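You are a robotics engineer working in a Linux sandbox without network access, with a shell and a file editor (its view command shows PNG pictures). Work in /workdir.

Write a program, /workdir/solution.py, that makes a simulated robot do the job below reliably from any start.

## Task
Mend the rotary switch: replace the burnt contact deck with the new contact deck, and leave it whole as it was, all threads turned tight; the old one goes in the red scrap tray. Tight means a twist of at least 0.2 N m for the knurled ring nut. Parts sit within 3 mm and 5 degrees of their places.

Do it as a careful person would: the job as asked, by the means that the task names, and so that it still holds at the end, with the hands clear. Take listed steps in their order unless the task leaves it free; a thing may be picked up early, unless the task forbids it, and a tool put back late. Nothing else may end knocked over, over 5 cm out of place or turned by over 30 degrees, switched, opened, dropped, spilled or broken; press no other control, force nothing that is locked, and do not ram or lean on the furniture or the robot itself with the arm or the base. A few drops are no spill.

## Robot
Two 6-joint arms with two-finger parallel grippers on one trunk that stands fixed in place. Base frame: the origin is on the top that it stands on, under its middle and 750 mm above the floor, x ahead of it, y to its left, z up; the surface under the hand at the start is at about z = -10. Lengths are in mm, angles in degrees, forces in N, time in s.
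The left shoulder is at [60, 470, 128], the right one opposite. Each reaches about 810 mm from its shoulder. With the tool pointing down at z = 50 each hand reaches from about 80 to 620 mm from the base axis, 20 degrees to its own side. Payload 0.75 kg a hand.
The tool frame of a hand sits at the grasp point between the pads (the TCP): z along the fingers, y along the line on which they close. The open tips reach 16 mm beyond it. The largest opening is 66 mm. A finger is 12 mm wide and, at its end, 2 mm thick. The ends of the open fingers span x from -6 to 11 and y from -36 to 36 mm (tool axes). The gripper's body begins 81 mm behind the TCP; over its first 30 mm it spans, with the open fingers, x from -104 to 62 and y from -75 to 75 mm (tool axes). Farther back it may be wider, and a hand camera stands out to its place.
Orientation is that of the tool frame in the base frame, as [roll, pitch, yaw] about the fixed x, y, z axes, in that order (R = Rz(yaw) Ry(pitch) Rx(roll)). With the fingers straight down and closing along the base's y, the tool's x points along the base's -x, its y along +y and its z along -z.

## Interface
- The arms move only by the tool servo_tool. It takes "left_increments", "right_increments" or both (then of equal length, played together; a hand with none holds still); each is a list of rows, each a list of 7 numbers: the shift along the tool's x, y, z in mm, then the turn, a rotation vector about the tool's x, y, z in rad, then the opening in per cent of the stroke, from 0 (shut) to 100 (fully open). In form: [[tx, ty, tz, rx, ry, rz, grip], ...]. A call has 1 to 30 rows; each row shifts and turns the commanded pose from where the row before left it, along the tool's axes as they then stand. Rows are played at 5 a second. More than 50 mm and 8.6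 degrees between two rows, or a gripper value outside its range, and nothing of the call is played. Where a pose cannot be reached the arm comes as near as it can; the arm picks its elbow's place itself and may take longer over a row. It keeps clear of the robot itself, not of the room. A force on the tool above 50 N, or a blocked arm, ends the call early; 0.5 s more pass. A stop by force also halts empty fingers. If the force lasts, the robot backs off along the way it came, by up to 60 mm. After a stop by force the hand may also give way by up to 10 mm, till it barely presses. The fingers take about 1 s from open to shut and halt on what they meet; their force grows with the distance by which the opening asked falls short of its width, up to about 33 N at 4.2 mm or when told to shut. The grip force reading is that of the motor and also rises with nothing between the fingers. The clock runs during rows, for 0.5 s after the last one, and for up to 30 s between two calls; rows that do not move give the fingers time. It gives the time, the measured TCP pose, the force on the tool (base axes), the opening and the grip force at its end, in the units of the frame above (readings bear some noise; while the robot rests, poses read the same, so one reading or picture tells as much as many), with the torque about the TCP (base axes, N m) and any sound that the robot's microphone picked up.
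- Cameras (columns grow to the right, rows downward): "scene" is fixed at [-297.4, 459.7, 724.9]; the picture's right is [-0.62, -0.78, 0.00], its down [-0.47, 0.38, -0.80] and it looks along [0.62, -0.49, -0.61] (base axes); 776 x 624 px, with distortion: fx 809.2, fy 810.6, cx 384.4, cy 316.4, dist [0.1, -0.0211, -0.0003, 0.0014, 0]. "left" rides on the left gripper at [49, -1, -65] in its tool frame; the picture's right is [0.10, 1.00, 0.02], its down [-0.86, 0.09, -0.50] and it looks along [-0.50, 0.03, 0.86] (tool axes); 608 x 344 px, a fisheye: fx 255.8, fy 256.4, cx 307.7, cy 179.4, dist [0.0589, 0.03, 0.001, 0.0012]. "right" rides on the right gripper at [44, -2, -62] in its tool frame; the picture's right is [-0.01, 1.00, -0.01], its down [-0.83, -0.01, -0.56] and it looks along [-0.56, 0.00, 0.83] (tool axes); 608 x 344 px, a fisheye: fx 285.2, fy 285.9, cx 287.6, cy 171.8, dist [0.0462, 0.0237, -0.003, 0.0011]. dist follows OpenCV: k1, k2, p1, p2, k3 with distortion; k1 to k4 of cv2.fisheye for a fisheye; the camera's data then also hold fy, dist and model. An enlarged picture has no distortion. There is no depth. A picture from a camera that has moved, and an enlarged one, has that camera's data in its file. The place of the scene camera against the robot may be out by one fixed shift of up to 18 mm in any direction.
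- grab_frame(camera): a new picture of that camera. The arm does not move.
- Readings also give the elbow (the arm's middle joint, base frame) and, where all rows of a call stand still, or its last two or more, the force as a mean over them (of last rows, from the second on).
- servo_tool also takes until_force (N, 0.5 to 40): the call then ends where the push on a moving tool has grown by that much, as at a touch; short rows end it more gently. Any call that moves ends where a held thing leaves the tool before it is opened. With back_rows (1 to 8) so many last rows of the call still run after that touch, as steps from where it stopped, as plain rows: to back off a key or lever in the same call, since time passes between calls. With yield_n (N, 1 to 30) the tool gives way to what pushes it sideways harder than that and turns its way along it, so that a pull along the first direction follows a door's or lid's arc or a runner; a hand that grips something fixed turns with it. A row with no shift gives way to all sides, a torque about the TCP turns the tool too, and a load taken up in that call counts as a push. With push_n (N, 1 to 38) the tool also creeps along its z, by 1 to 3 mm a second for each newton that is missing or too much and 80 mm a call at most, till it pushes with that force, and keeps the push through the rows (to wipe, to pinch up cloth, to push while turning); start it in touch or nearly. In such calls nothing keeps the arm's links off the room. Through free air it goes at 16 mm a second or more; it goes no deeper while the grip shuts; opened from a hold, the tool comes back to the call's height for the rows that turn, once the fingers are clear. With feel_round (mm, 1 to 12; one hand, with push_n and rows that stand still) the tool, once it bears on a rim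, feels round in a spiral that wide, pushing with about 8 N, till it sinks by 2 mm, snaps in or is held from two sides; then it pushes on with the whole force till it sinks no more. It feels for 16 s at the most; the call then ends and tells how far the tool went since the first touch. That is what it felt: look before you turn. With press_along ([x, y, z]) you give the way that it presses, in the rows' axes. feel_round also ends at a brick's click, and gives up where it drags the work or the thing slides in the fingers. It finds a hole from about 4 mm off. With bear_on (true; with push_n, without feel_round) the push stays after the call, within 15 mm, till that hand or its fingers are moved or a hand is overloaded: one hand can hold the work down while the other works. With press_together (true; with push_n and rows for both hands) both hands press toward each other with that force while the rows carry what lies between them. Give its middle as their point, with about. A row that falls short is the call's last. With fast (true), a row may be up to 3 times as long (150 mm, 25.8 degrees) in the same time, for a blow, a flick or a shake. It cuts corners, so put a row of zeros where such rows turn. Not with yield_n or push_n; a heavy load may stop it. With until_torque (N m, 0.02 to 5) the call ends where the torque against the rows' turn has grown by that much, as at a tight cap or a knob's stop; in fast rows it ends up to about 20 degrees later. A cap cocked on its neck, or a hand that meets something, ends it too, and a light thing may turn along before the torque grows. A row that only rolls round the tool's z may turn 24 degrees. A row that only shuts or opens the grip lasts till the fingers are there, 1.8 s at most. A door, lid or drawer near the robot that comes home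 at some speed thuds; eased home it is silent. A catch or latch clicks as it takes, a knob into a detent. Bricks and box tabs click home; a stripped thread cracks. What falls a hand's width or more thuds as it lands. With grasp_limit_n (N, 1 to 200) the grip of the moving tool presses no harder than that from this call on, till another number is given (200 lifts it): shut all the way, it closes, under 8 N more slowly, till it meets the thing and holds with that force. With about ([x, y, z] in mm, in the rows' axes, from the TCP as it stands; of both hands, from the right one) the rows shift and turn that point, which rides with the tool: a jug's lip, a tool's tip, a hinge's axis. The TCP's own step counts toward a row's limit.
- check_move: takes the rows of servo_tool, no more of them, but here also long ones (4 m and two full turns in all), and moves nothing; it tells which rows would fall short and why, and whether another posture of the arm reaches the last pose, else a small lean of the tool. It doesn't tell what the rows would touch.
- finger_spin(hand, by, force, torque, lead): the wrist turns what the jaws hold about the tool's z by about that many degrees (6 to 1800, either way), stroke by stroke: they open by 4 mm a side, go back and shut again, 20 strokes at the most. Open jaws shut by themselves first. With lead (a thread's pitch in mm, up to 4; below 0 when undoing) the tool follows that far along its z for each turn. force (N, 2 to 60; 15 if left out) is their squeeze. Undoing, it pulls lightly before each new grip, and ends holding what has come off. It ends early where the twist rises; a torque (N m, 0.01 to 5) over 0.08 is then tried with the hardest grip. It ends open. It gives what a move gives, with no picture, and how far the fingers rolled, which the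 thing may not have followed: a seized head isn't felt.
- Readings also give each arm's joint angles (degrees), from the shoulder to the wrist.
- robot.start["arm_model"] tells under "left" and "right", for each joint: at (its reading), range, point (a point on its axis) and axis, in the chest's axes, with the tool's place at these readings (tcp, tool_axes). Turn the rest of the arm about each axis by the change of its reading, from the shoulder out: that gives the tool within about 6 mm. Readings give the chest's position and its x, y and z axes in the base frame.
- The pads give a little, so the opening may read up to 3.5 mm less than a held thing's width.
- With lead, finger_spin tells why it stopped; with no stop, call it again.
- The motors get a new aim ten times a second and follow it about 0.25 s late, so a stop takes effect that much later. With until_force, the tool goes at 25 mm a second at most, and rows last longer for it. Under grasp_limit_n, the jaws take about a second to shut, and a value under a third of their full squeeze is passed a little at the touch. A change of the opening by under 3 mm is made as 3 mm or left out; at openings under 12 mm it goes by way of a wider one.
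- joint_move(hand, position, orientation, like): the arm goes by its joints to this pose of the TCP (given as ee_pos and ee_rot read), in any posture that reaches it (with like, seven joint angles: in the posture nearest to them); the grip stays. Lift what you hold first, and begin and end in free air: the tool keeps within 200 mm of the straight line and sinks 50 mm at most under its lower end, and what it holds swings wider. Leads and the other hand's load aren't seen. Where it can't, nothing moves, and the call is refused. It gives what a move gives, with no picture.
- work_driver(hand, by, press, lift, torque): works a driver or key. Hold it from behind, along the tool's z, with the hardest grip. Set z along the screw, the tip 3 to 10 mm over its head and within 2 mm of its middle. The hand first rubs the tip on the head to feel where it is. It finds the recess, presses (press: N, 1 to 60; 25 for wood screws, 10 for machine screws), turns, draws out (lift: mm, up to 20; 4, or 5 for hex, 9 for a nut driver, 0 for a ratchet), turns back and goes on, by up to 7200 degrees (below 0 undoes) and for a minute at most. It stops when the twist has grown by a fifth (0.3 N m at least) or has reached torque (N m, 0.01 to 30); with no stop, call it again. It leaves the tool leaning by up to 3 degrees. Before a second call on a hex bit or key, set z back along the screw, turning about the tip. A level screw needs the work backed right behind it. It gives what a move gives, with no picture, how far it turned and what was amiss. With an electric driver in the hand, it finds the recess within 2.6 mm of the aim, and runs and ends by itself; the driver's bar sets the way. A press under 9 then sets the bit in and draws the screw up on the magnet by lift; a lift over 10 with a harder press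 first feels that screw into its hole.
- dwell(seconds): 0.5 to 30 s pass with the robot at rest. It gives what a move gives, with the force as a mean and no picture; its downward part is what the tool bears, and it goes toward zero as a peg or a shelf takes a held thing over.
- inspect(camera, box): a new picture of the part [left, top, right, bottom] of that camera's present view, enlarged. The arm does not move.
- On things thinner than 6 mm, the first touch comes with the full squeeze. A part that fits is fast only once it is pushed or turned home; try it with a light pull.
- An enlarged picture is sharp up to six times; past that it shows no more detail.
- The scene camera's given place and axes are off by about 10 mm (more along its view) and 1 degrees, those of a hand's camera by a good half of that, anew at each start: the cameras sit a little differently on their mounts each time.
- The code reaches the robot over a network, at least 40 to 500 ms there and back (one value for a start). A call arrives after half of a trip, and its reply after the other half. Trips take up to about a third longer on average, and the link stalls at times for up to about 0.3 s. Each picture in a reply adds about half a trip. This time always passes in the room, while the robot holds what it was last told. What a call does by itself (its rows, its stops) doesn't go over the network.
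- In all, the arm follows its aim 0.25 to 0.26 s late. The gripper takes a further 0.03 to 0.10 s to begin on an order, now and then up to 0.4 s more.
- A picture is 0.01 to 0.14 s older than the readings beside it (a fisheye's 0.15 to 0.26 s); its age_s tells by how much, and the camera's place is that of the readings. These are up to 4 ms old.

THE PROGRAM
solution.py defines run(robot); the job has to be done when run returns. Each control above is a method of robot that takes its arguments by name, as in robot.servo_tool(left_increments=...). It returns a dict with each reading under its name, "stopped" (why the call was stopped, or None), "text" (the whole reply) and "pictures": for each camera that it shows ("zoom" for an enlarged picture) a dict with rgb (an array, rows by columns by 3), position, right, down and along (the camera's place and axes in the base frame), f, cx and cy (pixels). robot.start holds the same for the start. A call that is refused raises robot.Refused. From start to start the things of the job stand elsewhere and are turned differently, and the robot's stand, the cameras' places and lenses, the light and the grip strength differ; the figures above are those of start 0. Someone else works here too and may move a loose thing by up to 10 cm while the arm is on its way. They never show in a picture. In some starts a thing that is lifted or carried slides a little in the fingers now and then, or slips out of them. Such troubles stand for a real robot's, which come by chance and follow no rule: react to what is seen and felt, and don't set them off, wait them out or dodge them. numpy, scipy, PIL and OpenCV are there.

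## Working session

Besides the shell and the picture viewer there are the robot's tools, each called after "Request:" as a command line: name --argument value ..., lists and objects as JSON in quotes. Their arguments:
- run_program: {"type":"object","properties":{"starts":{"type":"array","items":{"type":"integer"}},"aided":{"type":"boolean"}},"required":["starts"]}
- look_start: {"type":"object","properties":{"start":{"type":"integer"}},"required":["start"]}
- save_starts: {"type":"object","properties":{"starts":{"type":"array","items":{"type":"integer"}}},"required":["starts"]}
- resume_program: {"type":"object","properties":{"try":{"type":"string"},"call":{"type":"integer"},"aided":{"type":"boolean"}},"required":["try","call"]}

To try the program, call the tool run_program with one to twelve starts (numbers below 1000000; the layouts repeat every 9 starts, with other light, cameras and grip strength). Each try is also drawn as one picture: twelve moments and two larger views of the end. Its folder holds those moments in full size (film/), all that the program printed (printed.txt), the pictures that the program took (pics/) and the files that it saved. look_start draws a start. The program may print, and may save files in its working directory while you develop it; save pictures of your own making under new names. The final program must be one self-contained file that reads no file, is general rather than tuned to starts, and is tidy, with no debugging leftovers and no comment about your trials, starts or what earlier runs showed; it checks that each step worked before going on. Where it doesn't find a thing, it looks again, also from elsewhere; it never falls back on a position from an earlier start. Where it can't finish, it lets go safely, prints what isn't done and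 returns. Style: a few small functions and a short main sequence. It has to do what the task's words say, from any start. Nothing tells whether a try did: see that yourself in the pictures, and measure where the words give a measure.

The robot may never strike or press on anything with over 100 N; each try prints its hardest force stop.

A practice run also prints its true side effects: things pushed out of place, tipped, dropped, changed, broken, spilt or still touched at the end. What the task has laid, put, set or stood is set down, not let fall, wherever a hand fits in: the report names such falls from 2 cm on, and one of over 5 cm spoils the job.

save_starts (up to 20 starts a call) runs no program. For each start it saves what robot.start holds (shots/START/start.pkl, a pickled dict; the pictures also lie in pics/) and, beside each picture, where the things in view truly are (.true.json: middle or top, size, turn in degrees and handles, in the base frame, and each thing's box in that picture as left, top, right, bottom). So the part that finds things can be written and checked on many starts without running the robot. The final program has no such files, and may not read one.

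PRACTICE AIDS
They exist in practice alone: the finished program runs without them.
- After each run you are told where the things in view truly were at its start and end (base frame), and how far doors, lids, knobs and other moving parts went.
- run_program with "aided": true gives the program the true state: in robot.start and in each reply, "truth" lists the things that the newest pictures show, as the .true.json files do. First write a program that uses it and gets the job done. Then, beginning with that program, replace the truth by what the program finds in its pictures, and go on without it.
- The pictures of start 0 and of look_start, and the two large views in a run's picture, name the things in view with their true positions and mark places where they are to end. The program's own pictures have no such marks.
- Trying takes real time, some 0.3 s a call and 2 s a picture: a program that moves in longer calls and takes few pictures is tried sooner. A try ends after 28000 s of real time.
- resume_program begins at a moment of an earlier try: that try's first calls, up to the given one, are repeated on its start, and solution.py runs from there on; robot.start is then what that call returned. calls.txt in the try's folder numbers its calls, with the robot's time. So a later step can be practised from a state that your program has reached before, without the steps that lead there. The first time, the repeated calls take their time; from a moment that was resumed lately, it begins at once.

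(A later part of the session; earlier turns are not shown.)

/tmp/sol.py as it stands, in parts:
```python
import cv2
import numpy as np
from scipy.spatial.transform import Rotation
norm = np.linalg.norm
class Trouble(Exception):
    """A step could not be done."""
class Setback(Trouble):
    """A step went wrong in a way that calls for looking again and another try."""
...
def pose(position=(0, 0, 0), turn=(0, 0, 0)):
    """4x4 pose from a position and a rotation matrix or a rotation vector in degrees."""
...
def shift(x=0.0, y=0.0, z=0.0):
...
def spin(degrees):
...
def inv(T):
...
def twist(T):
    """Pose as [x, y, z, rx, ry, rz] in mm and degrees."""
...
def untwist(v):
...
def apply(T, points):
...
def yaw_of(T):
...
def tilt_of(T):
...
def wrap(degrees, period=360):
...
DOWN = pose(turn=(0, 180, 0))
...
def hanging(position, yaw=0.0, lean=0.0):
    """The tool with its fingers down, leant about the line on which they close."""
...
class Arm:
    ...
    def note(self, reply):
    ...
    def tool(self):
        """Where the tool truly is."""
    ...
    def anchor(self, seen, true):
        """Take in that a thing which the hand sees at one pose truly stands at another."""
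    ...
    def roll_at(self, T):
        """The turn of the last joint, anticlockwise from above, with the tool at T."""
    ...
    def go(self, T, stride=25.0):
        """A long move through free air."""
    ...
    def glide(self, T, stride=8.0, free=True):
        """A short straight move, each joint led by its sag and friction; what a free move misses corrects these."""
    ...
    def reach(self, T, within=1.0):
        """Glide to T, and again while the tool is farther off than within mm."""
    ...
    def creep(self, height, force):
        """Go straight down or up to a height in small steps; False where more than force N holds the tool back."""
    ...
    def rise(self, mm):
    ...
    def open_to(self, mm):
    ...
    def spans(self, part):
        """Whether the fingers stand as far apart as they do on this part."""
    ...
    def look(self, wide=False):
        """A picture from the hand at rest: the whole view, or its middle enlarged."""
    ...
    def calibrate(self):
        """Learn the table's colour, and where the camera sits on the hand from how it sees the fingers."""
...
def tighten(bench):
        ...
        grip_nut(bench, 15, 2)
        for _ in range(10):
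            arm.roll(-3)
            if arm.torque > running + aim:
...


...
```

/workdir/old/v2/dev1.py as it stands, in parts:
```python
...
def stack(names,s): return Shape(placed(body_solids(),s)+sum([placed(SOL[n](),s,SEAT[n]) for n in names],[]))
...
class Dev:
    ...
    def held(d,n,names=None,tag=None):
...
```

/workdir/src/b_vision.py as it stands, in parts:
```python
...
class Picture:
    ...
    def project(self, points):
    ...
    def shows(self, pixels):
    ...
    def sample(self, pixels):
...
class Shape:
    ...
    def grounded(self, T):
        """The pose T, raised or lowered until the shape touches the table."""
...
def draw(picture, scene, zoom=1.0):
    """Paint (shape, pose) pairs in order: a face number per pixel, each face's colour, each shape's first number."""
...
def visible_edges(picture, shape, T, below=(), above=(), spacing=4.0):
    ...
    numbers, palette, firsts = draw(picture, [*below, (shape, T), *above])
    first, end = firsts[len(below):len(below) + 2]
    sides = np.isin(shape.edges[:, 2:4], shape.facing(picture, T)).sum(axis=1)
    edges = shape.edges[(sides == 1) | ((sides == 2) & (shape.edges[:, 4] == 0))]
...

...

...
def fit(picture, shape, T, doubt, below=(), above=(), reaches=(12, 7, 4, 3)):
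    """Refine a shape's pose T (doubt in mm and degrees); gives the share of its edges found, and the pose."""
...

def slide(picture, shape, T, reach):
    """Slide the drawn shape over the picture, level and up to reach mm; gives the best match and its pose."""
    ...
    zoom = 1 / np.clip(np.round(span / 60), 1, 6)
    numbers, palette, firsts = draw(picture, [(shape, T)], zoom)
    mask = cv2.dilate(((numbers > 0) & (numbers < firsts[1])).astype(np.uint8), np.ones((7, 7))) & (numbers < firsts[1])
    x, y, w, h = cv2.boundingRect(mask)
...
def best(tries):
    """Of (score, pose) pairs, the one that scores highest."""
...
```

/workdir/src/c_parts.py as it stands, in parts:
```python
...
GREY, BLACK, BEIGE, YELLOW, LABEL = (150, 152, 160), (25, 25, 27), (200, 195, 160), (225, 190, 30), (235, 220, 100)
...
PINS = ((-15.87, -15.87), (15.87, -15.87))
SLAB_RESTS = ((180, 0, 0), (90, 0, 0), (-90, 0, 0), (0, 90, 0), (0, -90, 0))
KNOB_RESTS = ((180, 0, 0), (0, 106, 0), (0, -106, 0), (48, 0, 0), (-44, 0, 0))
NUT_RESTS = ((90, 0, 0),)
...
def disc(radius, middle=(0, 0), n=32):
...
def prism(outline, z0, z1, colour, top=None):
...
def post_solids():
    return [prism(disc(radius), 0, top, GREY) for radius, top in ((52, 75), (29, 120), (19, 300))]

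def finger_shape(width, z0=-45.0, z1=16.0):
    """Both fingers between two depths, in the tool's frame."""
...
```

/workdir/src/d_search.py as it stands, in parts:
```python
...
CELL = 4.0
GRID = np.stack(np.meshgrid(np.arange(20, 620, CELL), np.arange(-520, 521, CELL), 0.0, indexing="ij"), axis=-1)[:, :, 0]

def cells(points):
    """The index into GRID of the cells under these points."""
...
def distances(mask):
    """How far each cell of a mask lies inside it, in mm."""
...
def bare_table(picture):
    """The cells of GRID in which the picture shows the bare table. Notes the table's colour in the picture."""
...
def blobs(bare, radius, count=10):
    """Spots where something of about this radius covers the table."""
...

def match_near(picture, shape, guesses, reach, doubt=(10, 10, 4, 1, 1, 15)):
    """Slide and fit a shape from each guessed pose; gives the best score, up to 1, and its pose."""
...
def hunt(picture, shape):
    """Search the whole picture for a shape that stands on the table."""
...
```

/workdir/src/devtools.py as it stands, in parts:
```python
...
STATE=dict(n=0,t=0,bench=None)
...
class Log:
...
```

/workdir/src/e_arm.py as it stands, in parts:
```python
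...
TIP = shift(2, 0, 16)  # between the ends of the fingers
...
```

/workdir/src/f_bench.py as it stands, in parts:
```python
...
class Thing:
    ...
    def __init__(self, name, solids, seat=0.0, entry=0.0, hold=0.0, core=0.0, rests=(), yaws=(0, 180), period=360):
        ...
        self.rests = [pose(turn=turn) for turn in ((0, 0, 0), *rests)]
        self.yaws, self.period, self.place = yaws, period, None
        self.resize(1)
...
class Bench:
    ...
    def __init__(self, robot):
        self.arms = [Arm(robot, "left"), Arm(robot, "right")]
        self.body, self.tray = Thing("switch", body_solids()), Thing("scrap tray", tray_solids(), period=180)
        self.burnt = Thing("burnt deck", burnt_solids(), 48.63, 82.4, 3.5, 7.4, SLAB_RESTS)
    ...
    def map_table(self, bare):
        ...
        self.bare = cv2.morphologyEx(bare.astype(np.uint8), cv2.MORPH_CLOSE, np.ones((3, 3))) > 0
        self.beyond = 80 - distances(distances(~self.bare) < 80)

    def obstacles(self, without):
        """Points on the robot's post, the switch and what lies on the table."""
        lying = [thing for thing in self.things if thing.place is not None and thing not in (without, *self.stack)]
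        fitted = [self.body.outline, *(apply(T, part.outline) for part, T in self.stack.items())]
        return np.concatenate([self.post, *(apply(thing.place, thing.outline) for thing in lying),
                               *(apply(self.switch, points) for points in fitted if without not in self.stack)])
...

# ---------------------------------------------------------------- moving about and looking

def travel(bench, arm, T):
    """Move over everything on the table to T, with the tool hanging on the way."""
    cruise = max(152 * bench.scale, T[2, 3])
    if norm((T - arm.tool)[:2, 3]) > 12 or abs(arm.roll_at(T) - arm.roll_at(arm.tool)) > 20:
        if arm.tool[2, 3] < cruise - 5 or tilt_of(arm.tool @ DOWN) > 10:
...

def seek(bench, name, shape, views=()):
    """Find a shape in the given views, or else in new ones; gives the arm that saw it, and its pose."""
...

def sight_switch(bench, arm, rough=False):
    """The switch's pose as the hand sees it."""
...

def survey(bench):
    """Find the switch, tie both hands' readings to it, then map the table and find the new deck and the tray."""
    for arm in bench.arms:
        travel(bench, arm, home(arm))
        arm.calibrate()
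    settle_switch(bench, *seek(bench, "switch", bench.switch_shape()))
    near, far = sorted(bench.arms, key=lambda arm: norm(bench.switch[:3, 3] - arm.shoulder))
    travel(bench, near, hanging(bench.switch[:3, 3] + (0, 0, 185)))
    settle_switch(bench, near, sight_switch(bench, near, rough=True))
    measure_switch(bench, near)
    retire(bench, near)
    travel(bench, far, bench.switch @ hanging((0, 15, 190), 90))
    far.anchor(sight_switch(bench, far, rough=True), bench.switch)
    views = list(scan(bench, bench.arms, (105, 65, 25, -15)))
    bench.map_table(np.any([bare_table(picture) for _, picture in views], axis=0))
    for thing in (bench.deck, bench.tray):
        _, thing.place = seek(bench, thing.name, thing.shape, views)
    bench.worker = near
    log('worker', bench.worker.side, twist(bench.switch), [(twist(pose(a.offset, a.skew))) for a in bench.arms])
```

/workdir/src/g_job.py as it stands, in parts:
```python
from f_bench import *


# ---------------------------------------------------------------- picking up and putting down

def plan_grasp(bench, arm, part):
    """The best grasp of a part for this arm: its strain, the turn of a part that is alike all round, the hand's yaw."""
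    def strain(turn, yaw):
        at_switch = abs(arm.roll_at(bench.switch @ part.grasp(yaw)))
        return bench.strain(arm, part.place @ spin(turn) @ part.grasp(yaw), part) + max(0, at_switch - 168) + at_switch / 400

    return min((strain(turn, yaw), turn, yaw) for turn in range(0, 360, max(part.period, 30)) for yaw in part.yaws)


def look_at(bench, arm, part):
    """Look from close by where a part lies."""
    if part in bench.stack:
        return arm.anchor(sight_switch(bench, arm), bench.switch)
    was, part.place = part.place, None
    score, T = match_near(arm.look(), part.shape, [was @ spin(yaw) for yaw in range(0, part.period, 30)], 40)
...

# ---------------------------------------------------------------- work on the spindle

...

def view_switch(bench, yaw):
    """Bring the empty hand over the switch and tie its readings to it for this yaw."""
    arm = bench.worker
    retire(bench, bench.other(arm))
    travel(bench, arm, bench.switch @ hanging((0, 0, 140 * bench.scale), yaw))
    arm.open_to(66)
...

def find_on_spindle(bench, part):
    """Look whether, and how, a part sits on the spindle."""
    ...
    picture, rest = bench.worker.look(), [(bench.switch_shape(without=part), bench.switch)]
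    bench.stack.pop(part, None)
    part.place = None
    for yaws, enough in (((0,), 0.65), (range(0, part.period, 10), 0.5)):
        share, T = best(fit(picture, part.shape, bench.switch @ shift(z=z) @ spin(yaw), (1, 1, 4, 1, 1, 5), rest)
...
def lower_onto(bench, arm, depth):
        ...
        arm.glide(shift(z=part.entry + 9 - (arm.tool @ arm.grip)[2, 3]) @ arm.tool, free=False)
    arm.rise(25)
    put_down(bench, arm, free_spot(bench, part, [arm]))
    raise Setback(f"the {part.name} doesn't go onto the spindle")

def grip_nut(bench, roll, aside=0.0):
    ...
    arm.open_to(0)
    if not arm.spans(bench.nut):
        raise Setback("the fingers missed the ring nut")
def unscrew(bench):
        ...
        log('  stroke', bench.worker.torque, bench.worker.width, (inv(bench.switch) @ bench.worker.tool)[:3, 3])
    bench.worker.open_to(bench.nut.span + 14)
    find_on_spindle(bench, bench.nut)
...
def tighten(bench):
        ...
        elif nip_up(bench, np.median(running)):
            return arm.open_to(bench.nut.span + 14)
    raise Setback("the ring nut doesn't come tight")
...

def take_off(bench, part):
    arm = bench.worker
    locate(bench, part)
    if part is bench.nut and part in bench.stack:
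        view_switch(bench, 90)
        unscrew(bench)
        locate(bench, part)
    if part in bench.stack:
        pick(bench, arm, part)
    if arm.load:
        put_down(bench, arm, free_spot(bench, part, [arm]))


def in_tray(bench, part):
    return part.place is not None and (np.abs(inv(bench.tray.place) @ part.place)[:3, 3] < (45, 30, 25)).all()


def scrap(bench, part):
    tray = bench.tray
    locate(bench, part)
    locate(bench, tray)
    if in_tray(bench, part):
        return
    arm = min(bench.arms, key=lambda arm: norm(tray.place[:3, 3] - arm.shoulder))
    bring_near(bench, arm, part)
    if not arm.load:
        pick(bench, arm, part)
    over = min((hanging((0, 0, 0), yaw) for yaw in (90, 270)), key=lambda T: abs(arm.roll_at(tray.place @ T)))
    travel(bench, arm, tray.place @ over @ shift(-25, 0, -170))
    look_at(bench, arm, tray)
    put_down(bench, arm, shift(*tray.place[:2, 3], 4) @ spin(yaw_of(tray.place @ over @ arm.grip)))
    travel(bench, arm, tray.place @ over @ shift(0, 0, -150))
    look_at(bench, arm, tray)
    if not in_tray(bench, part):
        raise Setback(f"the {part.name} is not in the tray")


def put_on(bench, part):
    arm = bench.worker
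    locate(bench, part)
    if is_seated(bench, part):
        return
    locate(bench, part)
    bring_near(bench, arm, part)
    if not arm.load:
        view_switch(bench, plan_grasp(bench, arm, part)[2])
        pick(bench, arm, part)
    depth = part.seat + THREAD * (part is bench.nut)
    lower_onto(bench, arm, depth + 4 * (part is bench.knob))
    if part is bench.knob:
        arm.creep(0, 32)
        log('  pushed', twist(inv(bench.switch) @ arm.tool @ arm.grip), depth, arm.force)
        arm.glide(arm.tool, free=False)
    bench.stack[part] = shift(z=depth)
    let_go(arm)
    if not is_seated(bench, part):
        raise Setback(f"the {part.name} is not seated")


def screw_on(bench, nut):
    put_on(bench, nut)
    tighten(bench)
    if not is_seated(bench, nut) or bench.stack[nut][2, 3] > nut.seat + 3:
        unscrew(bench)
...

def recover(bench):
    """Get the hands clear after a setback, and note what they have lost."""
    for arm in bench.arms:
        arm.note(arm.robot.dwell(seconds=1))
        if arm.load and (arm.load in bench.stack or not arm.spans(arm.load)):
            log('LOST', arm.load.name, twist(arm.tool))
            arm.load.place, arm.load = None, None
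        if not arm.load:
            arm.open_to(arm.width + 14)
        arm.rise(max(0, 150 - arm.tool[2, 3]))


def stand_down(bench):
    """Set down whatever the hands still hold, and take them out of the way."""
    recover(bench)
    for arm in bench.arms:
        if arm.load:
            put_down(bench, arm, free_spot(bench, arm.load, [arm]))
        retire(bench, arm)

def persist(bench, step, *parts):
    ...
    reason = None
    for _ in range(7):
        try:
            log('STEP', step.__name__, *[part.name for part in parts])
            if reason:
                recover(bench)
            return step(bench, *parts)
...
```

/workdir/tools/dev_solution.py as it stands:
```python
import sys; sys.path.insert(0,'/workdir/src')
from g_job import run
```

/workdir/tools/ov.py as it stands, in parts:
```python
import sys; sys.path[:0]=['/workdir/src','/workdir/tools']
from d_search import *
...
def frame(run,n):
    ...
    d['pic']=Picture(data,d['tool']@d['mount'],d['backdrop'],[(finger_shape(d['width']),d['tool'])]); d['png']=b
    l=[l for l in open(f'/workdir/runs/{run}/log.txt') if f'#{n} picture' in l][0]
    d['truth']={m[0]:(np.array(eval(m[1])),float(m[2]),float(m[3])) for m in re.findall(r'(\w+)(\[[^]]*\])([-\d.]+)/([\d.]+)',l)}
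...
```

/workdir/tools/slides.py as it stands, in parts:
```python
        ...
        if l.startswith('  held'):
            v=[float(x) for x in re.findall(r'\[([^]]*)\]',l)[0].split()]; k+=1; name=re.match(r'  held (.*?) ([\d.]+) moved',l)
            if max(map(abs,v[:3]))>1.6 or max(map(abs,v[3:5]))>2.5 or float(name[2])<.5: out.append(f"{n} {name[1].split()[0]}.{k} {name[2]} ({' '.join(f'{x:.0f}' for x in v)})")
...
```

View /tmp/a.png

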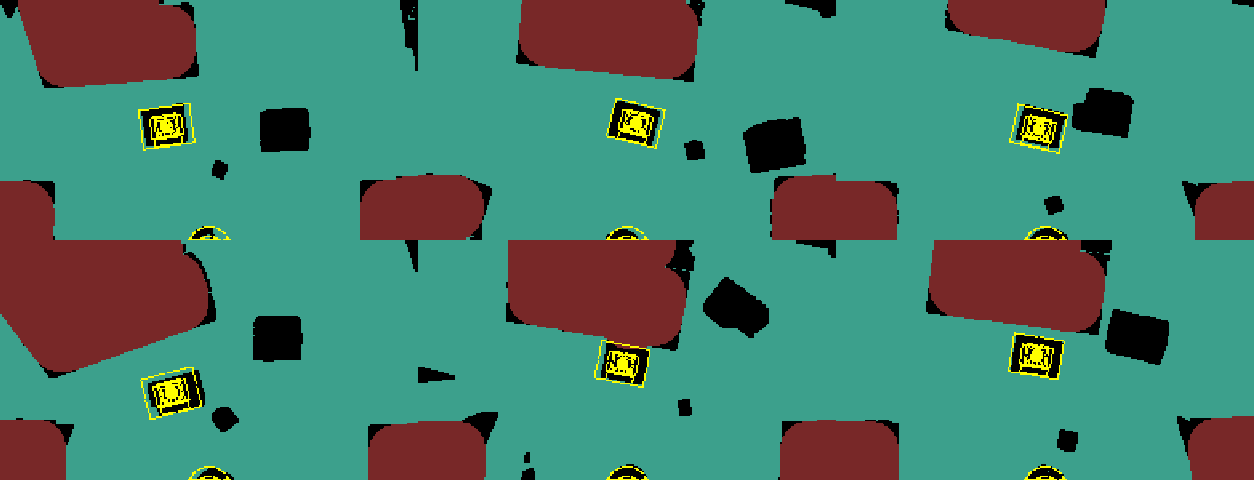

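```bash
cd /workdir && cat > /tmp/e5.py <<'EOF'
import sys; sys.path.insert(0,'/workdir/tools')
from ed import *
edit('c_parts.py',("prism(disc(radius), 0, top, GREY)","prism(disc(radius, n=8), 0, top, GREY)"),
("SLAB_RESTS = ((180, 0, 0), (90, 0, 0), (-90, 0, 0), (0, 90, 0), (0, -90, 0))","SLAB_RESTS = ((90, 0, 0), (-90, 0, 0), (0, 90, 0), (0, -90, 0), (180, 0, 0))"),
("KNOB_RESTS = ((180, 0, 0), (0, 106, 0), (0, -106, 0), (48, 0, 0), (-44, 0, 0))","KNOB_RESTS = ((-44, 0, 0), (48, 0, 0), (0, 106, 0), (0, -106, 0), (180, 0, 0))"))
edit('d_search.py',("np.arange(20, 620, CELL)","np.arange(-60, 620, CELL)"))
redef('d_search.py','match_near','''
def match_near(picture, shape, guesses, reach, below=(), tilt=1.0):
    """Slide and fit a shape from each guessed pose; gives the best score, up to 1, and its pose."""
    def refine(T):
        axes = np.abs(T[:3, :3].T)
        share, T = fit(picture, shape, slide(picture, shape, T, 8)[1], np.r_[axes @ (10, 10, 4), axes @ (tilt, tilt, 15)], below)
        return (share + slide(picture, shape, T, 1, below)[0]) / 2, T

    slid = sorted((slide(picture, shape, T, reach) for T in guesses), key=lambda pair: -pair[0])
    return best(refine(T) for _, T in slid[:8])
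''')
edit('b_vision.py',("def slide(picture, shape, T, reach):","def slide(picture, shape, T, reach, below=()):"),
("draw(picture, [(shape, T)], zoom)","draw(picture, [*below, (shape, T)], zoom)"),
("    mask = cv2.dilate(((numbers > 0) & (numbers < firsts[1])).astype(np.uint8), np.ones((7, 7))) & (numbers < firsts[1])",
"    first, end = firsts[len(below):len(below) + 2]\n    mask = cv2.dilate(((numbers >= first) & (numbers < end)).astype(np.uint8), np.ones((7, 7))) & (numbers < end)"))
edit('f_bench.py',("self.beyond = 80 - distances(distances(~self.bare) < 80)","self.beyond = 70 - distances(distances(~self.bare) < 70)"),
("self.yaws, self.period, self.place = yaws, period, None","self.yaws, self.period = yaws, period\n        self.place, self.lost_at = None, None"),
("    cruise = max(152 * bench.scale, T[2, 3])\n","    hang = apply(arm.grip, arm.load.outline)[:, 2].max() if arm.load else 0\n    cruise = max(114 * bench.scale + max(hang, 38), T[2, 3])\n"))
s=open('/workdir/src/f_bench.py').read()
a=s.index('def seek('); b=s.index('def sight_switch'); c=s.index('def survey')
looking=s[b:c]
open('/workdir/src/f_bench.py','w').write(s[:a].rstrip('\n').replace('moving about and looking','moving about')+'\n')
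open('/workdir/src/g_finding.py','w').write('''from f_bench import *


# ---------------------------------------------------------------- finding the switch

def seek(shape, views):
    """The best match of an upright shape in the arms' views: its score, and the arm that saw it with its pose."""
    return best((score, (arm, T)) for arm, picture in views for score, T in [hunt(picture, shape)])


def seek_switch(bench):
    for yaws in SCANS:
        score, found = seek(bench.switch_shape(), scan(bench, yaws))
        if score > 0.62:
            return found
    raise Trouble("the switch is nowhere to be seen")


'''+looking+'''def survey(bench):
    """Find the switch, tie both hands' readings to it, then map the table and find the new deck and the tray."""
    for arm in bench.arms:
        travel(bench, arm, home(arm))
        arm.calibrate()
    settle_switch(bench, *seek_switch(bench))
    near, far = sorted(bench.arms, key=lambda arm: norm(bench.switch[:3, 3] - arm.shoulder))
    bench.worker = near
    travel(bench, near, hanging(bench.switch[:3, 3] + (0, 0, 185)))
    settle_switch(bench, near, sight_switch(bench, near, rough=True))
    measure_switch(bench, near)
    retire(bench, near)
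    travel(bench, far, bench.switch @ hanging((0, 15, 190), 90))
    far.anchor(sight_switch(bench, far, rough=True), bench.switch)
    views = list(scan(bench, SCANS[0][::-1]))
    bench.map_table(np.any([bare_table(picture) for _, picture in views], axis=0))
    for thing in (bench.tray, bench.deck):
        score, (_, thing.place) = seek(thing.shape, views)
        log('seek', thing.name, score, twist(thing.place))
        if score < 0.62:
            search(bench, thing)
    log('worker', bench.worker.side, twist(bench.switch), [(twist(pose(a.offset, a.skew))) for a in bench.arms])


def view_switch(bench, yaw):
    """Bring the empty hand over the switch and tie its readings to it for this yaw."""
    arm = bench.worker
    retire(bench, bench.other(arm))
    travel(bench, arm, bench.switch @ hanging((0, 0, 140 * bench.scale), yaw))
    arm.open_to(66)
    arm.anchor(sight_switch(bench, arm), bench.switch)


# ---------------------------------------------------------------- finding the parts

def find_on_spindle(bench, part):
    """Look whether, and how, a part sits on the spindle."""
    view_switch(bench, 90)
    picture, rest = bench.worker.look(), [(bench.switch_shape(without=part), bench.switch)]
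    bench.stack.pop(part, None)
    part.place = None
    for yaws, enough in (((0,), 0.65), (range(0, part.period, 10), 0.5)):
        share, T = best(fit(picture, part.shape, bench.switch @ shift(z=z) @ spin(yaw), (1, 1, 4, 1, 1, 5), rest)
                        for z in np.arange(part.seat, bench.knob.entry + 3, 3.5) for yaw in yaws)
        log('  spindle', part.name, share, twist(inv(bench.switch @ shift(z=part.seat)) @ T))
        if share > enough:
            part.place = by_its_print(bench, picture, T) if part is bench.plate else T
            bench.stack[part] = inv(bench.switch) @ part.place
            return


def by_its_print(bench, picture, T):
    """Of the scale plate's two poses that have the outline T, the one that has the print on the right face."""
    shape = bench.plate.shape
    over = pose(shape.middle, (0, 180, 0)) @ pose(-shape.middle)
    shown, hidden = sorted((T, T @ over), key=lambda T: -apply(inv(T), picture.place[:3, 3])[2])
    strip = np.array([(x, y, 7.9) for x in np.arange(-9, 9, 0.5) for y in np.arange(17, 24, 0.5)]) * bench.scale
    pixels = picture.project([apply(shown @ spin(yaw), strip) for yaw in (0, 90, 180, 270)])
    fingers = cv2.dilate((draw(picture, [])[0] > 0).astype(np.uint8), np.ones((25, 25)))
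    clear = picture.shows(pixels) & (fingers[tuple(np.clip(pixels, 0, picture.size - 1).astype(int).T[::-1])].T == 0)
    red = picture.sample(pixels)[clear, 0]
    log('  print', np.mean(red < 0.6 * np.median(red)), len(red))
    return shown if np.mean(red < 0.6 * np.median(red)) > 0.02 else hidden


def recognise(bench, picture, thing, guess, reach):
    """The pose in which a thing lies within reach of a guessed one: as guessed, on another face or propped up; else None."""
    shape, below = thing.shape, bench.scene(thing)
    spot = np.r_[apply(guess, shape.middle)[:2], apply(guess, shape.corners)[:, 2].min()]
    turned = [pose(spot) @ spin(yaw) @ pose(-spot) @ guess for yaw in range(0, thing.period, 30)]
    score, T = match_near(picture, shape, turned, reach, below)
    log('  seen', thing.name, score, twist(inv(guess) @ T))
    for props, enough in (((0,), 0.75), ((20, 45), 0.62)):
        if score < enough and thing is not bench.tray:
            guesses = [T for prop in props for T in thing.lying(spot, prop)]
            score, T = best([(score + 0.02, T), match_near(picture, shape, guesses, reach, below, 3 + props[0])])
            log('  seen more', props, score, T[:3, 3], tilt_of(T))
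    middle = apply(T, shape.middle)
    in_switch = (np.abs(apply(inv(bench.switch), middle)) < (20, 20, bench.deck.seat)).all()
    return T if score > 0.55 and bench.beyond[cells(middle)] < 5 and not in_switch else None


def look_at(bench, arm, part):
    """Look from close by where a part lies."""
    if part in bench.stack:
        return arm.anchor(sight_switch(bench, arm), bench.switch)
    was, picture = part.place, arm.look()
    part.place, part.lost_at = recognise(bench, picture, part, was, 40), was[:3, 3] * (1, 1, 0)
    if part.place is None:
        raise Setback(f"the {part.name} is not where it was")
    if part is bench.plate:
        part.place = by_its_print(bench, picture, part.place)
    part.place = min((part.place @ spin(yaw) for yaw in range(0, 360, part.period)), key=lambda T: norm(T - was))


def leads(bench, thing):
    """Spots where a lost thing may be: where it was, where something unknown covers the table, by or on what is known."""
    if thing.lost_at is not None:
        yield thing.lost_at
    for yaws in SCANS:
        views, known = list(scan(bench, yaws)), bench.obstacles(thing)
        for arm in bench.arms:
            bare = np.any([bare_table(picture) for seer, picture in views if seer is arm], axis=0)
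            spots = blobs(bare | (bench.beyond > -10), thing.shape.radius)
            yield from [spot for spot in spots if norm((known - spot)[:, :2], axis=1).min() > 15][:3]
        yield from apply(bench.switch, [(0, -50, 3), (55, 0, 6), (0, 50, 3), (-55, 0, 6), (0, 0, thing.seat)])
        yield from [T[:3, 3] for _, T in bench.scene(thing)[1:]]


def search(bench, thing):
    """Look from above at one lead after another until a lost thing shows."""
    thing.place = None
    for spot in leads(bench, thing):
        guess, (x, y) = pose(spot), bench.switch[:2, 3] - spot[:2]
        views = [(arm, hanging((*spot[:2], 160), np.degrees(np.arctan2(y, x)) + turn), abs(turn) / 90)
                 for arm in bench.arms for turn in range(-150, 181, 30)]
        arm, T, _ = min(views, key=lambda view: bench.strain(*view[:2], thing, guess) + view[2])
        log('lead', thing.name, spot, arm.side, bench.strain(arm, T, thing, guess))
        if bench.strain(arm, T, thing, guess) < 30:
            retire(bench, bench.other(arm))
            travel(bench, arm, T)
            arm.open_to(66)
            thing.place = recognise(bench, arm.look(), thing, guess, 80)
            if thing.place is not None:
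                return
    raise Trouble(f"the {thing.name} is nowhere to be seen")


def locate(bench, thing):
    """Find a thing again that has gone from where it was."""
    if thing in bench.stack:
        thing.place = bench.switch @ bench.stack[thing]
    if thing.place is None and thing is not bench.tray and norm(thing.lost_at - bench.switch[:3, 3]) < 60:
        find_on_spindle(bench, thing)
    if thing.place is None:
        search(bench, thing)
''')
redef('f_bench.py','scan','''
def scan(bench, yaws):
    """Wide pictures all over the table, from hands that turn on the spot."""
    for arm in bench.arms:
        retire(bench, arm)
    for arm in bench.arms:
        for yaw in yaws:
            arm.go(home(arm, yaw))
            yield arm, arm.look(wide=True)
''')
redef('f_bench.py','lying','''
    def lying(self, spot, prop=0):
        """Poses in which it may lie with its middle over this spot: on any face, or on a broad one and propped up."""
        rests = self.rests if not prop else [pose(turn=spin(way)[:3, 0] * prop) @ rest for way in range(0, 360, 90)
                                             for rest in (self.rests[0], self.rests[-1])]
        return [pose(spot) @ self.shape.grounded(spin(yaw) @ rest @ pose(-self.shape.middle))
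                for rest in rests for yaw in range(0, 360 if tilt_of(rest) else self.period, 24)]
''')
edit('f_bench.py',("def travel(",'SCANS = ((-15, 25, 65, 105), (150, 85, 45, 5, -50, -100))  # yaws of the hands for a first look round, and for a second\n\n\ndef travel('),
('''        lying = [thing for thing in self.things if thing.place is not None and thing not in (without, *self.stack)]
''',''),("for thing in lying),","for thing in self.lying(without)),"),
("    def obstacles(self",'''    def lying(self, without):
        return [thing for thing in self.things if thing.place is not None and thing not in (without, *self.stack)]

    def scene(self, without):
        """The shapes and poses of the switch and of what lies on the table."""
        return [(self.switch_shape(without), self.switch), *((thing.shape, thing.place) for thing in self.lying(without))]

    def obstacles(self'''))
open('/workdir/src/h_handling.py','w').write('''from g_finding import *


# ---------------------------------------------------------------- choosing grasps and places

LEANS = (0, 20, 40, 62, 90, 118, 140, 160, 180, -20, -40, -62, -90, -118, -140, -160)
Grasp = namedtuple("Grasp", "cost arm pose")  # the tool's pose is given in the part's frame


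def cheapest(grasps):
    return min(grasps, key=lambda grasp: grasp.cost)


def fitting_grasp(bench, arm, part, place):
    """The best grasp with which this arm could take a part from this place and fit it."""
    grasps = []
    for yaw in part.yaws:
        roll = abs(arm.roll_at(bench.switch @ part.grasp(yaw)))
        for T in (spin(turn) @ part.grasp(yaw) for turn in range(0, 360, max(part.period, 30))):
            cost = bench.strain(arm, place @ T, part, place) + max(0, roll - 168) + roll / 400 + max(0, tilt_of(place) - 8)
            grasps.append(Grasp(cost, arm, T))
    return cheapest(grasps)


def rest_for(part, grasp):
    """The most upright way to lie in which a part can be set down out of this grasp."""
    return min(part.rests, key=lambda rest: max(tilt_of(rest @ grasp @ DOWN), 68))


def shifting_grasp(bench, part, place):
    """The best grasp of either arm, from any side, for moving a part from this place and getting it more upright."""
    grasps = [fitting_grasp(bench, arm, part, place) for arm in bench.arms]
    pinch = (0, 0, part.core) - 3 * place[2, :3]
    for yaw in range(0, 360, 30 if part is bench.nut else 90):
        for lean in (0, 180) if part in bench.stack else LEANS:
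            T = hanging(pinch, yaw, lean) @ inv(TIP)
            if tilt_of(place @ T @ DOWN) < 56:
                rest = rest_for(part, T)
                cost = 1 + tilt_of(rest) / 15 + sum((tilt_of(P @ T @ DOWN) / 50) ** 2 for P in (place, rest))
                grasps += [Grasp(cost + bench.strain(arm, place @ T, part, place), arm, T) for arm in bench.arms]
    return cheapest(grasps)


def roomy_spots(bench, part, arms):
    """Spots on the bare table, the best first: clear of other things, near the switch and in reach of just these arms."""
    free = bench.bare.copy()
    free[cells(bench.obstacles(part))] = False
    merit = np.minimum(distances(free), 72) - 0.03 * norm(GRID - bench.switch[:3, 3], axis=-1) - np.maximum(0, 150 - GRID[..., 0])
    for arm in bench.arms:
        stretch = norm((GRID - arm.shoulder)[..., :2], axis=-1)
        merit -= np.interp(stretch, *(((0, 290, 380, 530, 1000), (600, 0, 0, 10, 950)) if arm in arms else ((560, 620), (8, 0))))
    return GRID[::3, ::3].reshape(-1, 3)[np.argsort(-merit[::3, ::3], axis=None)]


def free_spot(bench, arm, taker):
    """A pose on the bare table where the arm can set its load down, and from which the taker can go on with it."""
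    part, grasp = arm.load, inv(arm.grip)
    x, _, z = (rest_for(part, grasp) @ grasp)[2, :3]
    turn = hanging((0, 0, 0), 0, np.clip(np.degrees(np.arctan2(x, -z)), -50, 50)) @ arm.grip
    lying = part.shape.grounded(pose(turn=turn[:3, :3]) @ pose(-part.shape.middle))

    def cost(T):
        next_grasp = fitting_grasp(bench, taker, part, T) if tilt_of(T) < 8 else shifting_grasp(bench, part, T)
        return bench.strain(arm, T @ grasp, part, T) + next_grasp.cost + abs(wrap(heading(T @ grasp) - heading(arm.tool))) / 150

    spots = roomy_spots(bench, part, (arm, taker))
    places = [(rank, pose(spots[rank ** 2]) @ spin(yaw) @ lying) for rank in range(14) for yaw in range(0, 360, 15)]
    return min(places, key=lambda pair: 0.15 * pair[0] + cost(pair[1]))[1]


# ---------------------------------------------------------------- picking up and putting down

def check_hold(bench, arm):
    """Look how the held part lies between the fingers."""
    part, picture = arm.load, arm.look()
    picture.fingers = [(finger_shape(arm.width, -45, apply(arm.grip, part.shape.corners)[:, 2].min()), arm.tool)]
    axes = np.abs(arm.grip[:3, :3].T)
    doubt = np.r_[axes @ (3, 1, 3), axes @ ((0.7, 1, 0.01) if part is bench.nut else (1, 2, 1.5))]
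    guesses = [arm.tool @ shift(x, 0, z) @ arm.grip for x in (0, -3, 3) for z in (0, -2, 3, 6)]
    below = bench.scene(part)
    share, T = best(fit(picture, part.shape, T, doubt, below) for T in guesses)
    log('  held', part.name, share, 'moved', twist(inv(arm.tool @ arm.grip) @ T), 'in tool', (inv(arm.tool) @ T)[:3, 3], 'w', arm.width)
    if share > 0.35:
        arm.grip = inv(arm.tool) @ T


def bite(part, grip):
    """How far a part reaches in between the fingers."""
    return TIP[2, 3] - apply(grip, part.outline)[:, 2].min()


def hover(bench, part, grasp):
    """Bring the open hand just short of a grasp, looking until the part is seen to lie still before it."""
    arm, depth = grasp.arm, bite(part, inv(grasp.pose))
    retire(bench, bench.other(arm))
    arm.open_to(span_of(part, inv(grasp.pose)) + 2 * GAPE)
    travel(bench, arm, part.place @ grasp.pose @ shift(z=-depth - 36))
    for _ in range(5):
        look_at(bench, arm, part)
        if bench.strain(arm, part.place @ grasp.pose, part, part.place) > grasp.cost + 6:
            raise Setback(f"the {part.name} calls for another grasp")
        short = part.place @ grasp.pose @ shift(z=-depth - 13)
        if norm(twist(inv(arm.tool) @ short)) < 7:
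            return arm.reach(short @ shift(z=5), 1.5)
        travel(bench, arm, short)
        arm.reach(short, 3)
    raise Setback(f"the hand doesn't get over the {part.name}")


def close_on(bench, part, grasp):
    """Lower the fingers round a part, by feel where they come near what it lies on, and grip it."""
    arm, goal, span = grasp.arm, part.place @ grasp.pose, span_of(part, inv(grasp.pose))
    gap = apply(goal @ TIP, [(-5, 0, 0), (5, 0, 0)])[:, 2].min() - apply(part.place, part.outline)[:, 2].min()
    by_feel = 10 if grasp.cost > 1.5 else 2.5 if gap < 2.5 else 0
    arm.open_to(span + GAPE)
    arm.reach(shift(z=by_feel) @ goal, 1.2)
    if by_feel:
        arm.creep(goal[2, 3] - (3 if gap < 1 and part not in bench.stack else -0.5), 3)
    arm.open_to(0)
    log('  gripped', arm.width, span, twist(inv(arm.tool) @ goal))
    if not arm.spans(span):
        raise Setback(f"the fingers missed the {part.name}")
    x, _, z = (inv(arm.tool) @ goal)[:3, 3]
    arm.load, arm.grip, arm.span, part.place = part, shift(x, 0, z) @ inv(grasp.pose), span, None


def pick(bench, part, grasp):
    """Grip a part, on the table or on the spindle, lift it clear and see how it is held."""
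    arm = grasp.arm
    log('pick', arm.side, part.name, heading(grasp.pose), tilt_of(grasp.pose @ DOWN), grasp.cost, twist(part.place))
    if grasp.cost > 40:
        raise Trouble(f"no hand can get at the {part.name}")
    hover(bench, part, grasp)
    close_on(bench, part, grasp)
    if part in bench.stack:
        draw_off(bench, arm, part)
    else:
        arm.glide(shift(z=20) @ arm.tool)
    check_hold(bench, arm)


def draw_off(bench, arm, part):
    """Pull the gripped part straight up until it is off the spindle."""
    if not arm.creep(arm.tool[2, 3] + 8, 32 if part is bench.knob else 15):
        arm.glide(arm.tool, free=False)
        let_go(arm)
        raise Setback(f"the {part.name} doesn't come off")
    arm.rise(bench.knob.entry - apply(bench.stack.pop(part), part.outline)[:, 2].min())


def let_go(arm):
    """Open the fingers and draw them back."""
    part, arm.load = arm.load, None
    part.place = arm.tool @ arm.grip
    arm.open_to(arm.span + GAPE)
    arm.glide(shift(z=26 + bite(part, arm.grip)) @ arm.tool, free=False)


def put_down(bench, arm, T):
    """Lower the held part at T until it touches, and let go."""
    log('put_down', arm.side, arm.load.name, twist(T), tilt_of(T))
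    travel(bench, arm, shift(z=26) @ T @ inv(arm.grip))
    check_hold(bench, arm)
    arm.reach(shift(z=16) @ T @ inv(arm.grip), 4)
    arm.creep((T @ inv(arm.grip))[2, 3] - 14, 4)
    log('  touched at', twist(inv(T) @ arm.tool @ arm.grip))
    if (arm.tool @ arm.grip - T)[2, 3] > 11:
        bench.bare &= norm(GRID - T[:3, 3], axis=-1) > 30
        raise Setback(f"something lies under the {arm.load.name}")
    let_go(arm)


def set_aside(bench, arm, taker):
    put_down(bench, arm, free_spot(bench, arm, taker))


def make_ready(bench, arm, part):
    """A grasp with which the arm can fit a part. While it lies awkwardly or out of reach, either arm shifts it first."""
    for _ in range(4):
        fitting, shifting = fitting_grasp(bench, arm, part, part.place), shifting_grasp(bench, part, part.place)
        if fitting.cost < shifting.cost + 2.5:
            return fitting
        pick(bench, part, shifting)
        set_aside(bench, shifting.arm, arm)
    raise Setback(f"the {part.name} doesn't come to lie right")
''')
s=open('/workdir/src/g_job.py').read()
s=s[s.index('# ---------------------------------------------------------------- work on the spindle'):]
open('/workdir/src/i_job.py','w').write('from h_handling import *\n\n\n'+s)
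import os; os.remove('/workdir/src/g_job.py')
for n in('view_switch','find_on_spindle','locate'): redef('i_job.py',n,'')
edit('a_geometry.py',("import cv2\n","from collections import namedtuple\n\nimport cv2\n"))
edit('i_job.py',
("""    arm.rise(25)
    put_down(bench, arm, free_spot(bench, part, [arm]))
""",""),
("""    arm = bench.worker
    arm.open_to(bench.nut.span + 14)
""","""    arm, span = bench.worker, span_of(bench.nut, pose())
    arm.open_to(span + GAPE)
"""),("if not arm.spans(bench.nut):","if not arm.spans(span):"),
("bench.worker.open_to(bench.nut.span + 14)","bench.worker.open_to(bench.worker.width + GAPE)"),
("return arm.open_to(bench.nut.span + 14)","return arm.open_to(arm.width + GAPE)"))
redef('i_job.py','take_off','''
def take_off(bench, part):
    arm = bench.worker
    locate(bench, part)
    if part is bench.nut and part in bench.stack:
        view_switch(bench, 90)
        unscrew(bench)
    if part in bench.stack:
        pick(bench, part, fitting_grasp(bench, arm, part, part.place))
        set_aside(bench, arm, arm)
    clear_away(bench, part)


def clear_away(bench, part):
    """See that a part which has fallen doesn't stay on or beside the switch."""
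    locate(bench, part)
    if norm((part.place - bench.switch)[:2, 3]) < 85:
        grasp = shifting_grasp(bench, part, part.place)
        pick(bench, part, grasp)
        set_aside(bench, grasp.arm, bench.worker)
''')
redef('i_job.py','in_tray','''
def in_tray(bench, part):
    x, y, z = np.abs(apply(inv(bench.tray.place) @ part.place, part.shape.middle))
    return x < 45 and y < 30 and z < 30
''')
redef('i_job.py','scrap','''
def scrap(bench, part):
    tray = bench.tray
    locate(bench, tray)
    locate(bench, part)
    if in_tray(bench, part):
        return
    arm = min(bench.arms, key=lambda arm: norm(tray.place[:3, 3] - arm.shoulder))
    pick(bench, part, make_ready(bench, arm, part))
    over = min((hanging((0, 0, 0), yaw) for yaw in (90, 270)), key=lambda T: abs(arm.roll_at(tray.place @ T)))
    travel(bench, arm, tray.place @ over @ shift(-25, 0, -170))
    look_at(bench, arm, tray)
    put_down(bench, arm, shift(*tray.place[:2, 3], 4) @ spin(yaw_of(tray.place @ over @ arm.grip)))
    travel(bench, arm, tray.place @ over @ shift(0, 0, -150))
    look_at(bench, arm, tray)
    look_at(bench, arm, part)
    if not in_tray(bench, part):
        raise Setback(f"the {part.name} is not in the tray")
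''')
redef('i_job.py','put_on','''
def put_on(bench, part):
    arm = bench.worker
    locate(bench, part)
    if is_seated(bench, part):
        return
    clear_away(bench, part)
    grasp = make_ready(bench, arm, part)
    yaw, was = min(part.yaws, key=lambda yaw: abs(wrap(yaw - heading(grasp.pose)))), part.place
    view_switch(bench, yaw)
    pick(bench, part, grasp)
    if bite(part, arm.grip) < bite(part, inv(grasp.pose)) - 4:
        put_down(bench, arm, was)
        raise Setback(f"the {part.name} has slid in the fingers")
    arm.grip = arm.grip @ spin(heading(grasp.pose) - yaw)
    depth = part.seat + THREAD * (part is bench.nut)
    lower_onto(bench, arm, depth + 4 * (part is bench.knob))
    if part is bench.knob:
        arm.creep(0, 32)
        log('  pushed', twist(inv(bench.switch) @ arm.tool @ arm.grip), depth, arm.force)
        arm.glide(arm.tool, free=False)
    bench.stack[part] = shift(z=depth)
    let_go(arm)
    if not is_seated(bench, part):
        raise Setback(f"the {part.name} is not seated")
''')
redef('i_job.py','recover','''
def recover(bench):
    """Get the hands clear and empty after a setback, and note what they have lost."""
    for arm in bench.arms:
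        arm.note(arm.robot.dwell(seconds=1))
        if arm.load and (arm.load in bench.stack or not arm.spans(arm.span)):
            log('LOST', arm.load.name, twist(arm.tool))
            arm.load.lost_at, arm.load = arm.tool[:3, 3] * (1, 1, 0), None
        if not arm.load:
            arm.open_to(arm.width + GAPE)
        arm.rise(max(0, 150 - arm.tool[2, 3]))
    for arm in bench.arms:
        if arm.load:
            set_aside(bench, arm, arm)
''')
redef('i_job.py','stand_down','''
def stand_down(bench):
    """Set down whatever the hands still hold, and take them out of the way."""
    recover(bench)
    for arm in bench.arms:
        retire(bench, arm)
''')
edit('i_job.py',("for _ in range(7):\n        try:","for _ in range(10):\n        try:"),
("            log('STEP', step.__name__, *[part.name for part in parts])\n","            log('STEP', step.__name__, *[part.name for part in parts])\n            import devtools; devtools.save(bench)  # DEV\n"))
edit('g_finding.py',("    bench.stack.pop(part, None)\n    part.place = None\n","    bench.stack.pop(part, None)\n    part.place, part.lost_at = None, bench.switch[:3, 3]\n"))
open('/workdir/src/devtools.py','a').write('''
def save(bench):
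    robots=[a.robot for a in bench.arms]
    for a in bench.arms: a.robot=None; a.view.soft=a.view.soft[:1,:1]
    pickle.dump(bench,open(f"state_{STATE['n']}.bin",'wb'))
    for a,r in zip(bench.arms,robots): a.robot=r
def restore(robot,run,n):
    bench=pickle.load(open(f'/workdir/runs/{run}/state_{n}.bin','rb')); robot=Log(robot); STATE.update(n=n,bench=bench)
    for a in bench.arms: a.robot=robot
    return bench
''')
open('/workdir/tools/dev_solution.py','w').write("import sys; sys.path.insert(0,'/workdir/src')\nfrom i_job import run\n")
EOF
python /tmp/e5.py && cp tools/dev_solution.py solution.py && sed -i 's/from f_bench import \*/from i_job import */' tools/ov.py && python tools/build.py /tmp/sol.py && python -m pyflakes /tmp/sol.py
cat > /tmp/t.py <<'EOF'
import sys; sys.path.insert(0,'/workdir/tools')
from ov import *
for s in (27,33):
    run=f'029_start{s}'; n=0; last=None
    for l in open(f'/workdir/runs/{run}/log.txt'):
        if 'picture' in l: n=int(l.split()[0][1:])
        if l.startswith('pick'): last=untwist(np.array([float(x) for x in re.findall(r'\[([^]]*)\]',l)[0].split()]))
        if l.startswith('  look_at') and 'tray' not in l:
            d=frame(run,n); b=bench_of(d); part=b.by[' '.join(l[:l.index('[')].split()[1:-1])]; t=time.time()
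            T=recognise(b,d['pic'],part,last,40); print(l[:32],round(time.time()-t,1))
            if part is b.plate: by_its_print(b,d['pic'],T)
        if l.startswith('  look_at scrap'): tray_n=n
        if l.startswith('  spindle scale'):
            d=frame(run,n); b=bench_of(d); by_its_print(b,d['pic'],b.switch@shift(z=b.plate.seat))
    d=frame(run,tray_n); b=bench_of(d); b.tray.place=frame(run,n)['places']['scrap tray']; t=time.time()
    recognise(b,d['pic'],b.burnt,b.burnt.place,40); print(time.time()-t)
EOF
python /tmp/t.py
```

```text
1387 lines; longest 133
  seen burnt deck 0.71 [-3.61 -0.74 -3.   -0.03 -0.05 -0.87]
  seen more (0,) 0.73 [287.49  -5.81  -2.92] 0.13
  look_at burnt deck 0.72 [-2.03 1.0
  seen burnt deck 0.75 [-3.12 -0.52 -2.7  -0.26  0.08 -0.85]
  seen more (0,) 0.77 [287.79  -6.26  -2.62] 0.31
  look_at burnt deck 0.75 [ 0.58 1.0
  seen new deck 0.92 [ 1.16  2.08 -3.28  0.16  0.35  0.5 ]
  look_at new deck 0.92 [-0.3    0.3
  seen new deck 0.9 [ 1.33  1.98 -2.62  0.23  0.35  0.45]
  look_at new deck 0.9 [ 0.23 -0 0.3
  seen scale plate 0.8 [ 1.38  0.8  -5.16 -0.3  -0.24  0.43]
  look_at scale plate 0.84 [ 0.4 0.2
  print 0.09 2016
  seen scale plate 0.9 [-1.11  2.94 -4.56 -0.4   0.83  0.34]
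  look_at scale plate 0.88 [  0. 0.2
  print 0.1 2016
  seen scale plate 0.89 [ 2.09  0.89 -4.68 -0.04  0.48  0.36]
  look_at scale plate 0.89 [ 1.4 0.2
  print 0.1 2016
  print 0.1 2016
  seen ring nut 0.83 [ 0.34  1.37 -4.11 -0.39  0.26  0.42]
  look_at ring nut 0.82 [ 0.51   0.0
  seen ring nut 0.78 [ 0.45  1.48 -3.13 -0.35  0.09 -0.42]
  look_at ring nut 0.78 [ 0.13 - 0.0
  seen knob 0.86 [ 0.18  2.51 -3.66 -0.26 -0.11  0.08]
  look_at knob 0.87 [ 0.41  1.14 0.2
  seen knob 0.87 [ 0.27  2.35 -3.08 -0.67 -0.04  0.07]
  look_at knob 0.89 [ 0.09 -0.33 0.2
  seen burnt deck 0.48 [-5.48  0.57  1.04 -0.03 -0.02  0.1 ]
  seen more (0,) 0.5 [ 294.49 -186.05    5.32] 0.41
  seen more (20, 45) 0.52 [ 294.49 -186.05    5.32] 0.41
2.5552566051483154
  seen new deck 0.9 [-1.3  -1.39 -4.16 -0.1  -0.43 -0.17]
  look_at new deck 0.9 [ 0.08 -1 0.3
  seen new deck 0.92 [-1.21 -1.41 -3.77 -0.02 -0.41 -0.27]
  look_at new deck 0.92 [ 0.09 - 0.3
  seen new deck 0.91 [-0.51  0.89 -3.34  0.05  0.76  1.74]
  look_at new deck 0.91 [-1.19   0.3
  seen new deck 0.91 [-0.03  1.21 -2.88  0.19  0.94  1.94]
  look_at new deck 0.91 [ 0.3    0.3
  seen scale plate 0.88 [ 1.06 -1.18 -4.23  1.62 -1.09 -0.02]
  look_at scale plate 0.88 [ 0.1 0.2
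  print 0.09 2016
  seen scale plate 0.87 [-0.58 -1.06 -3.83  1.87 -1.15  0.27]
  look_at scale plate 0.87 [-1.5 0.3
  print 0.1 2016
  print 0.1 2016
  seen ring nut 0.88 [ 2.28  1.43 -5.   -0.37  0.3  -0.08]
  look_at ring nut 0.88 [ 2.01   0.0
  seen ring nut 0.89 [ 2.06  1.64 -4.11 -0.43  0.63 -0.21]
  look_at ring nut 0.88 [-0.14   0.0
  seen knob 0.88 [ 1.62  0.07 -4.55 -0.17  0.03 -0.57]
  look_at knob 0.87 [ 1.45 -0.54 0.2
  seen knob 0.88 [ 1.25 -0.28 -2.74  0.07  0.27 -0.52]
  look_at knob 0.87 [-0.39 -0.57 0.2
  seen burnt deck 0.79 [-2.44  3.36 -1.48 -0.07  0.46  0.16]
0.24309086799621582
python3.13: No module named pyflakes
```

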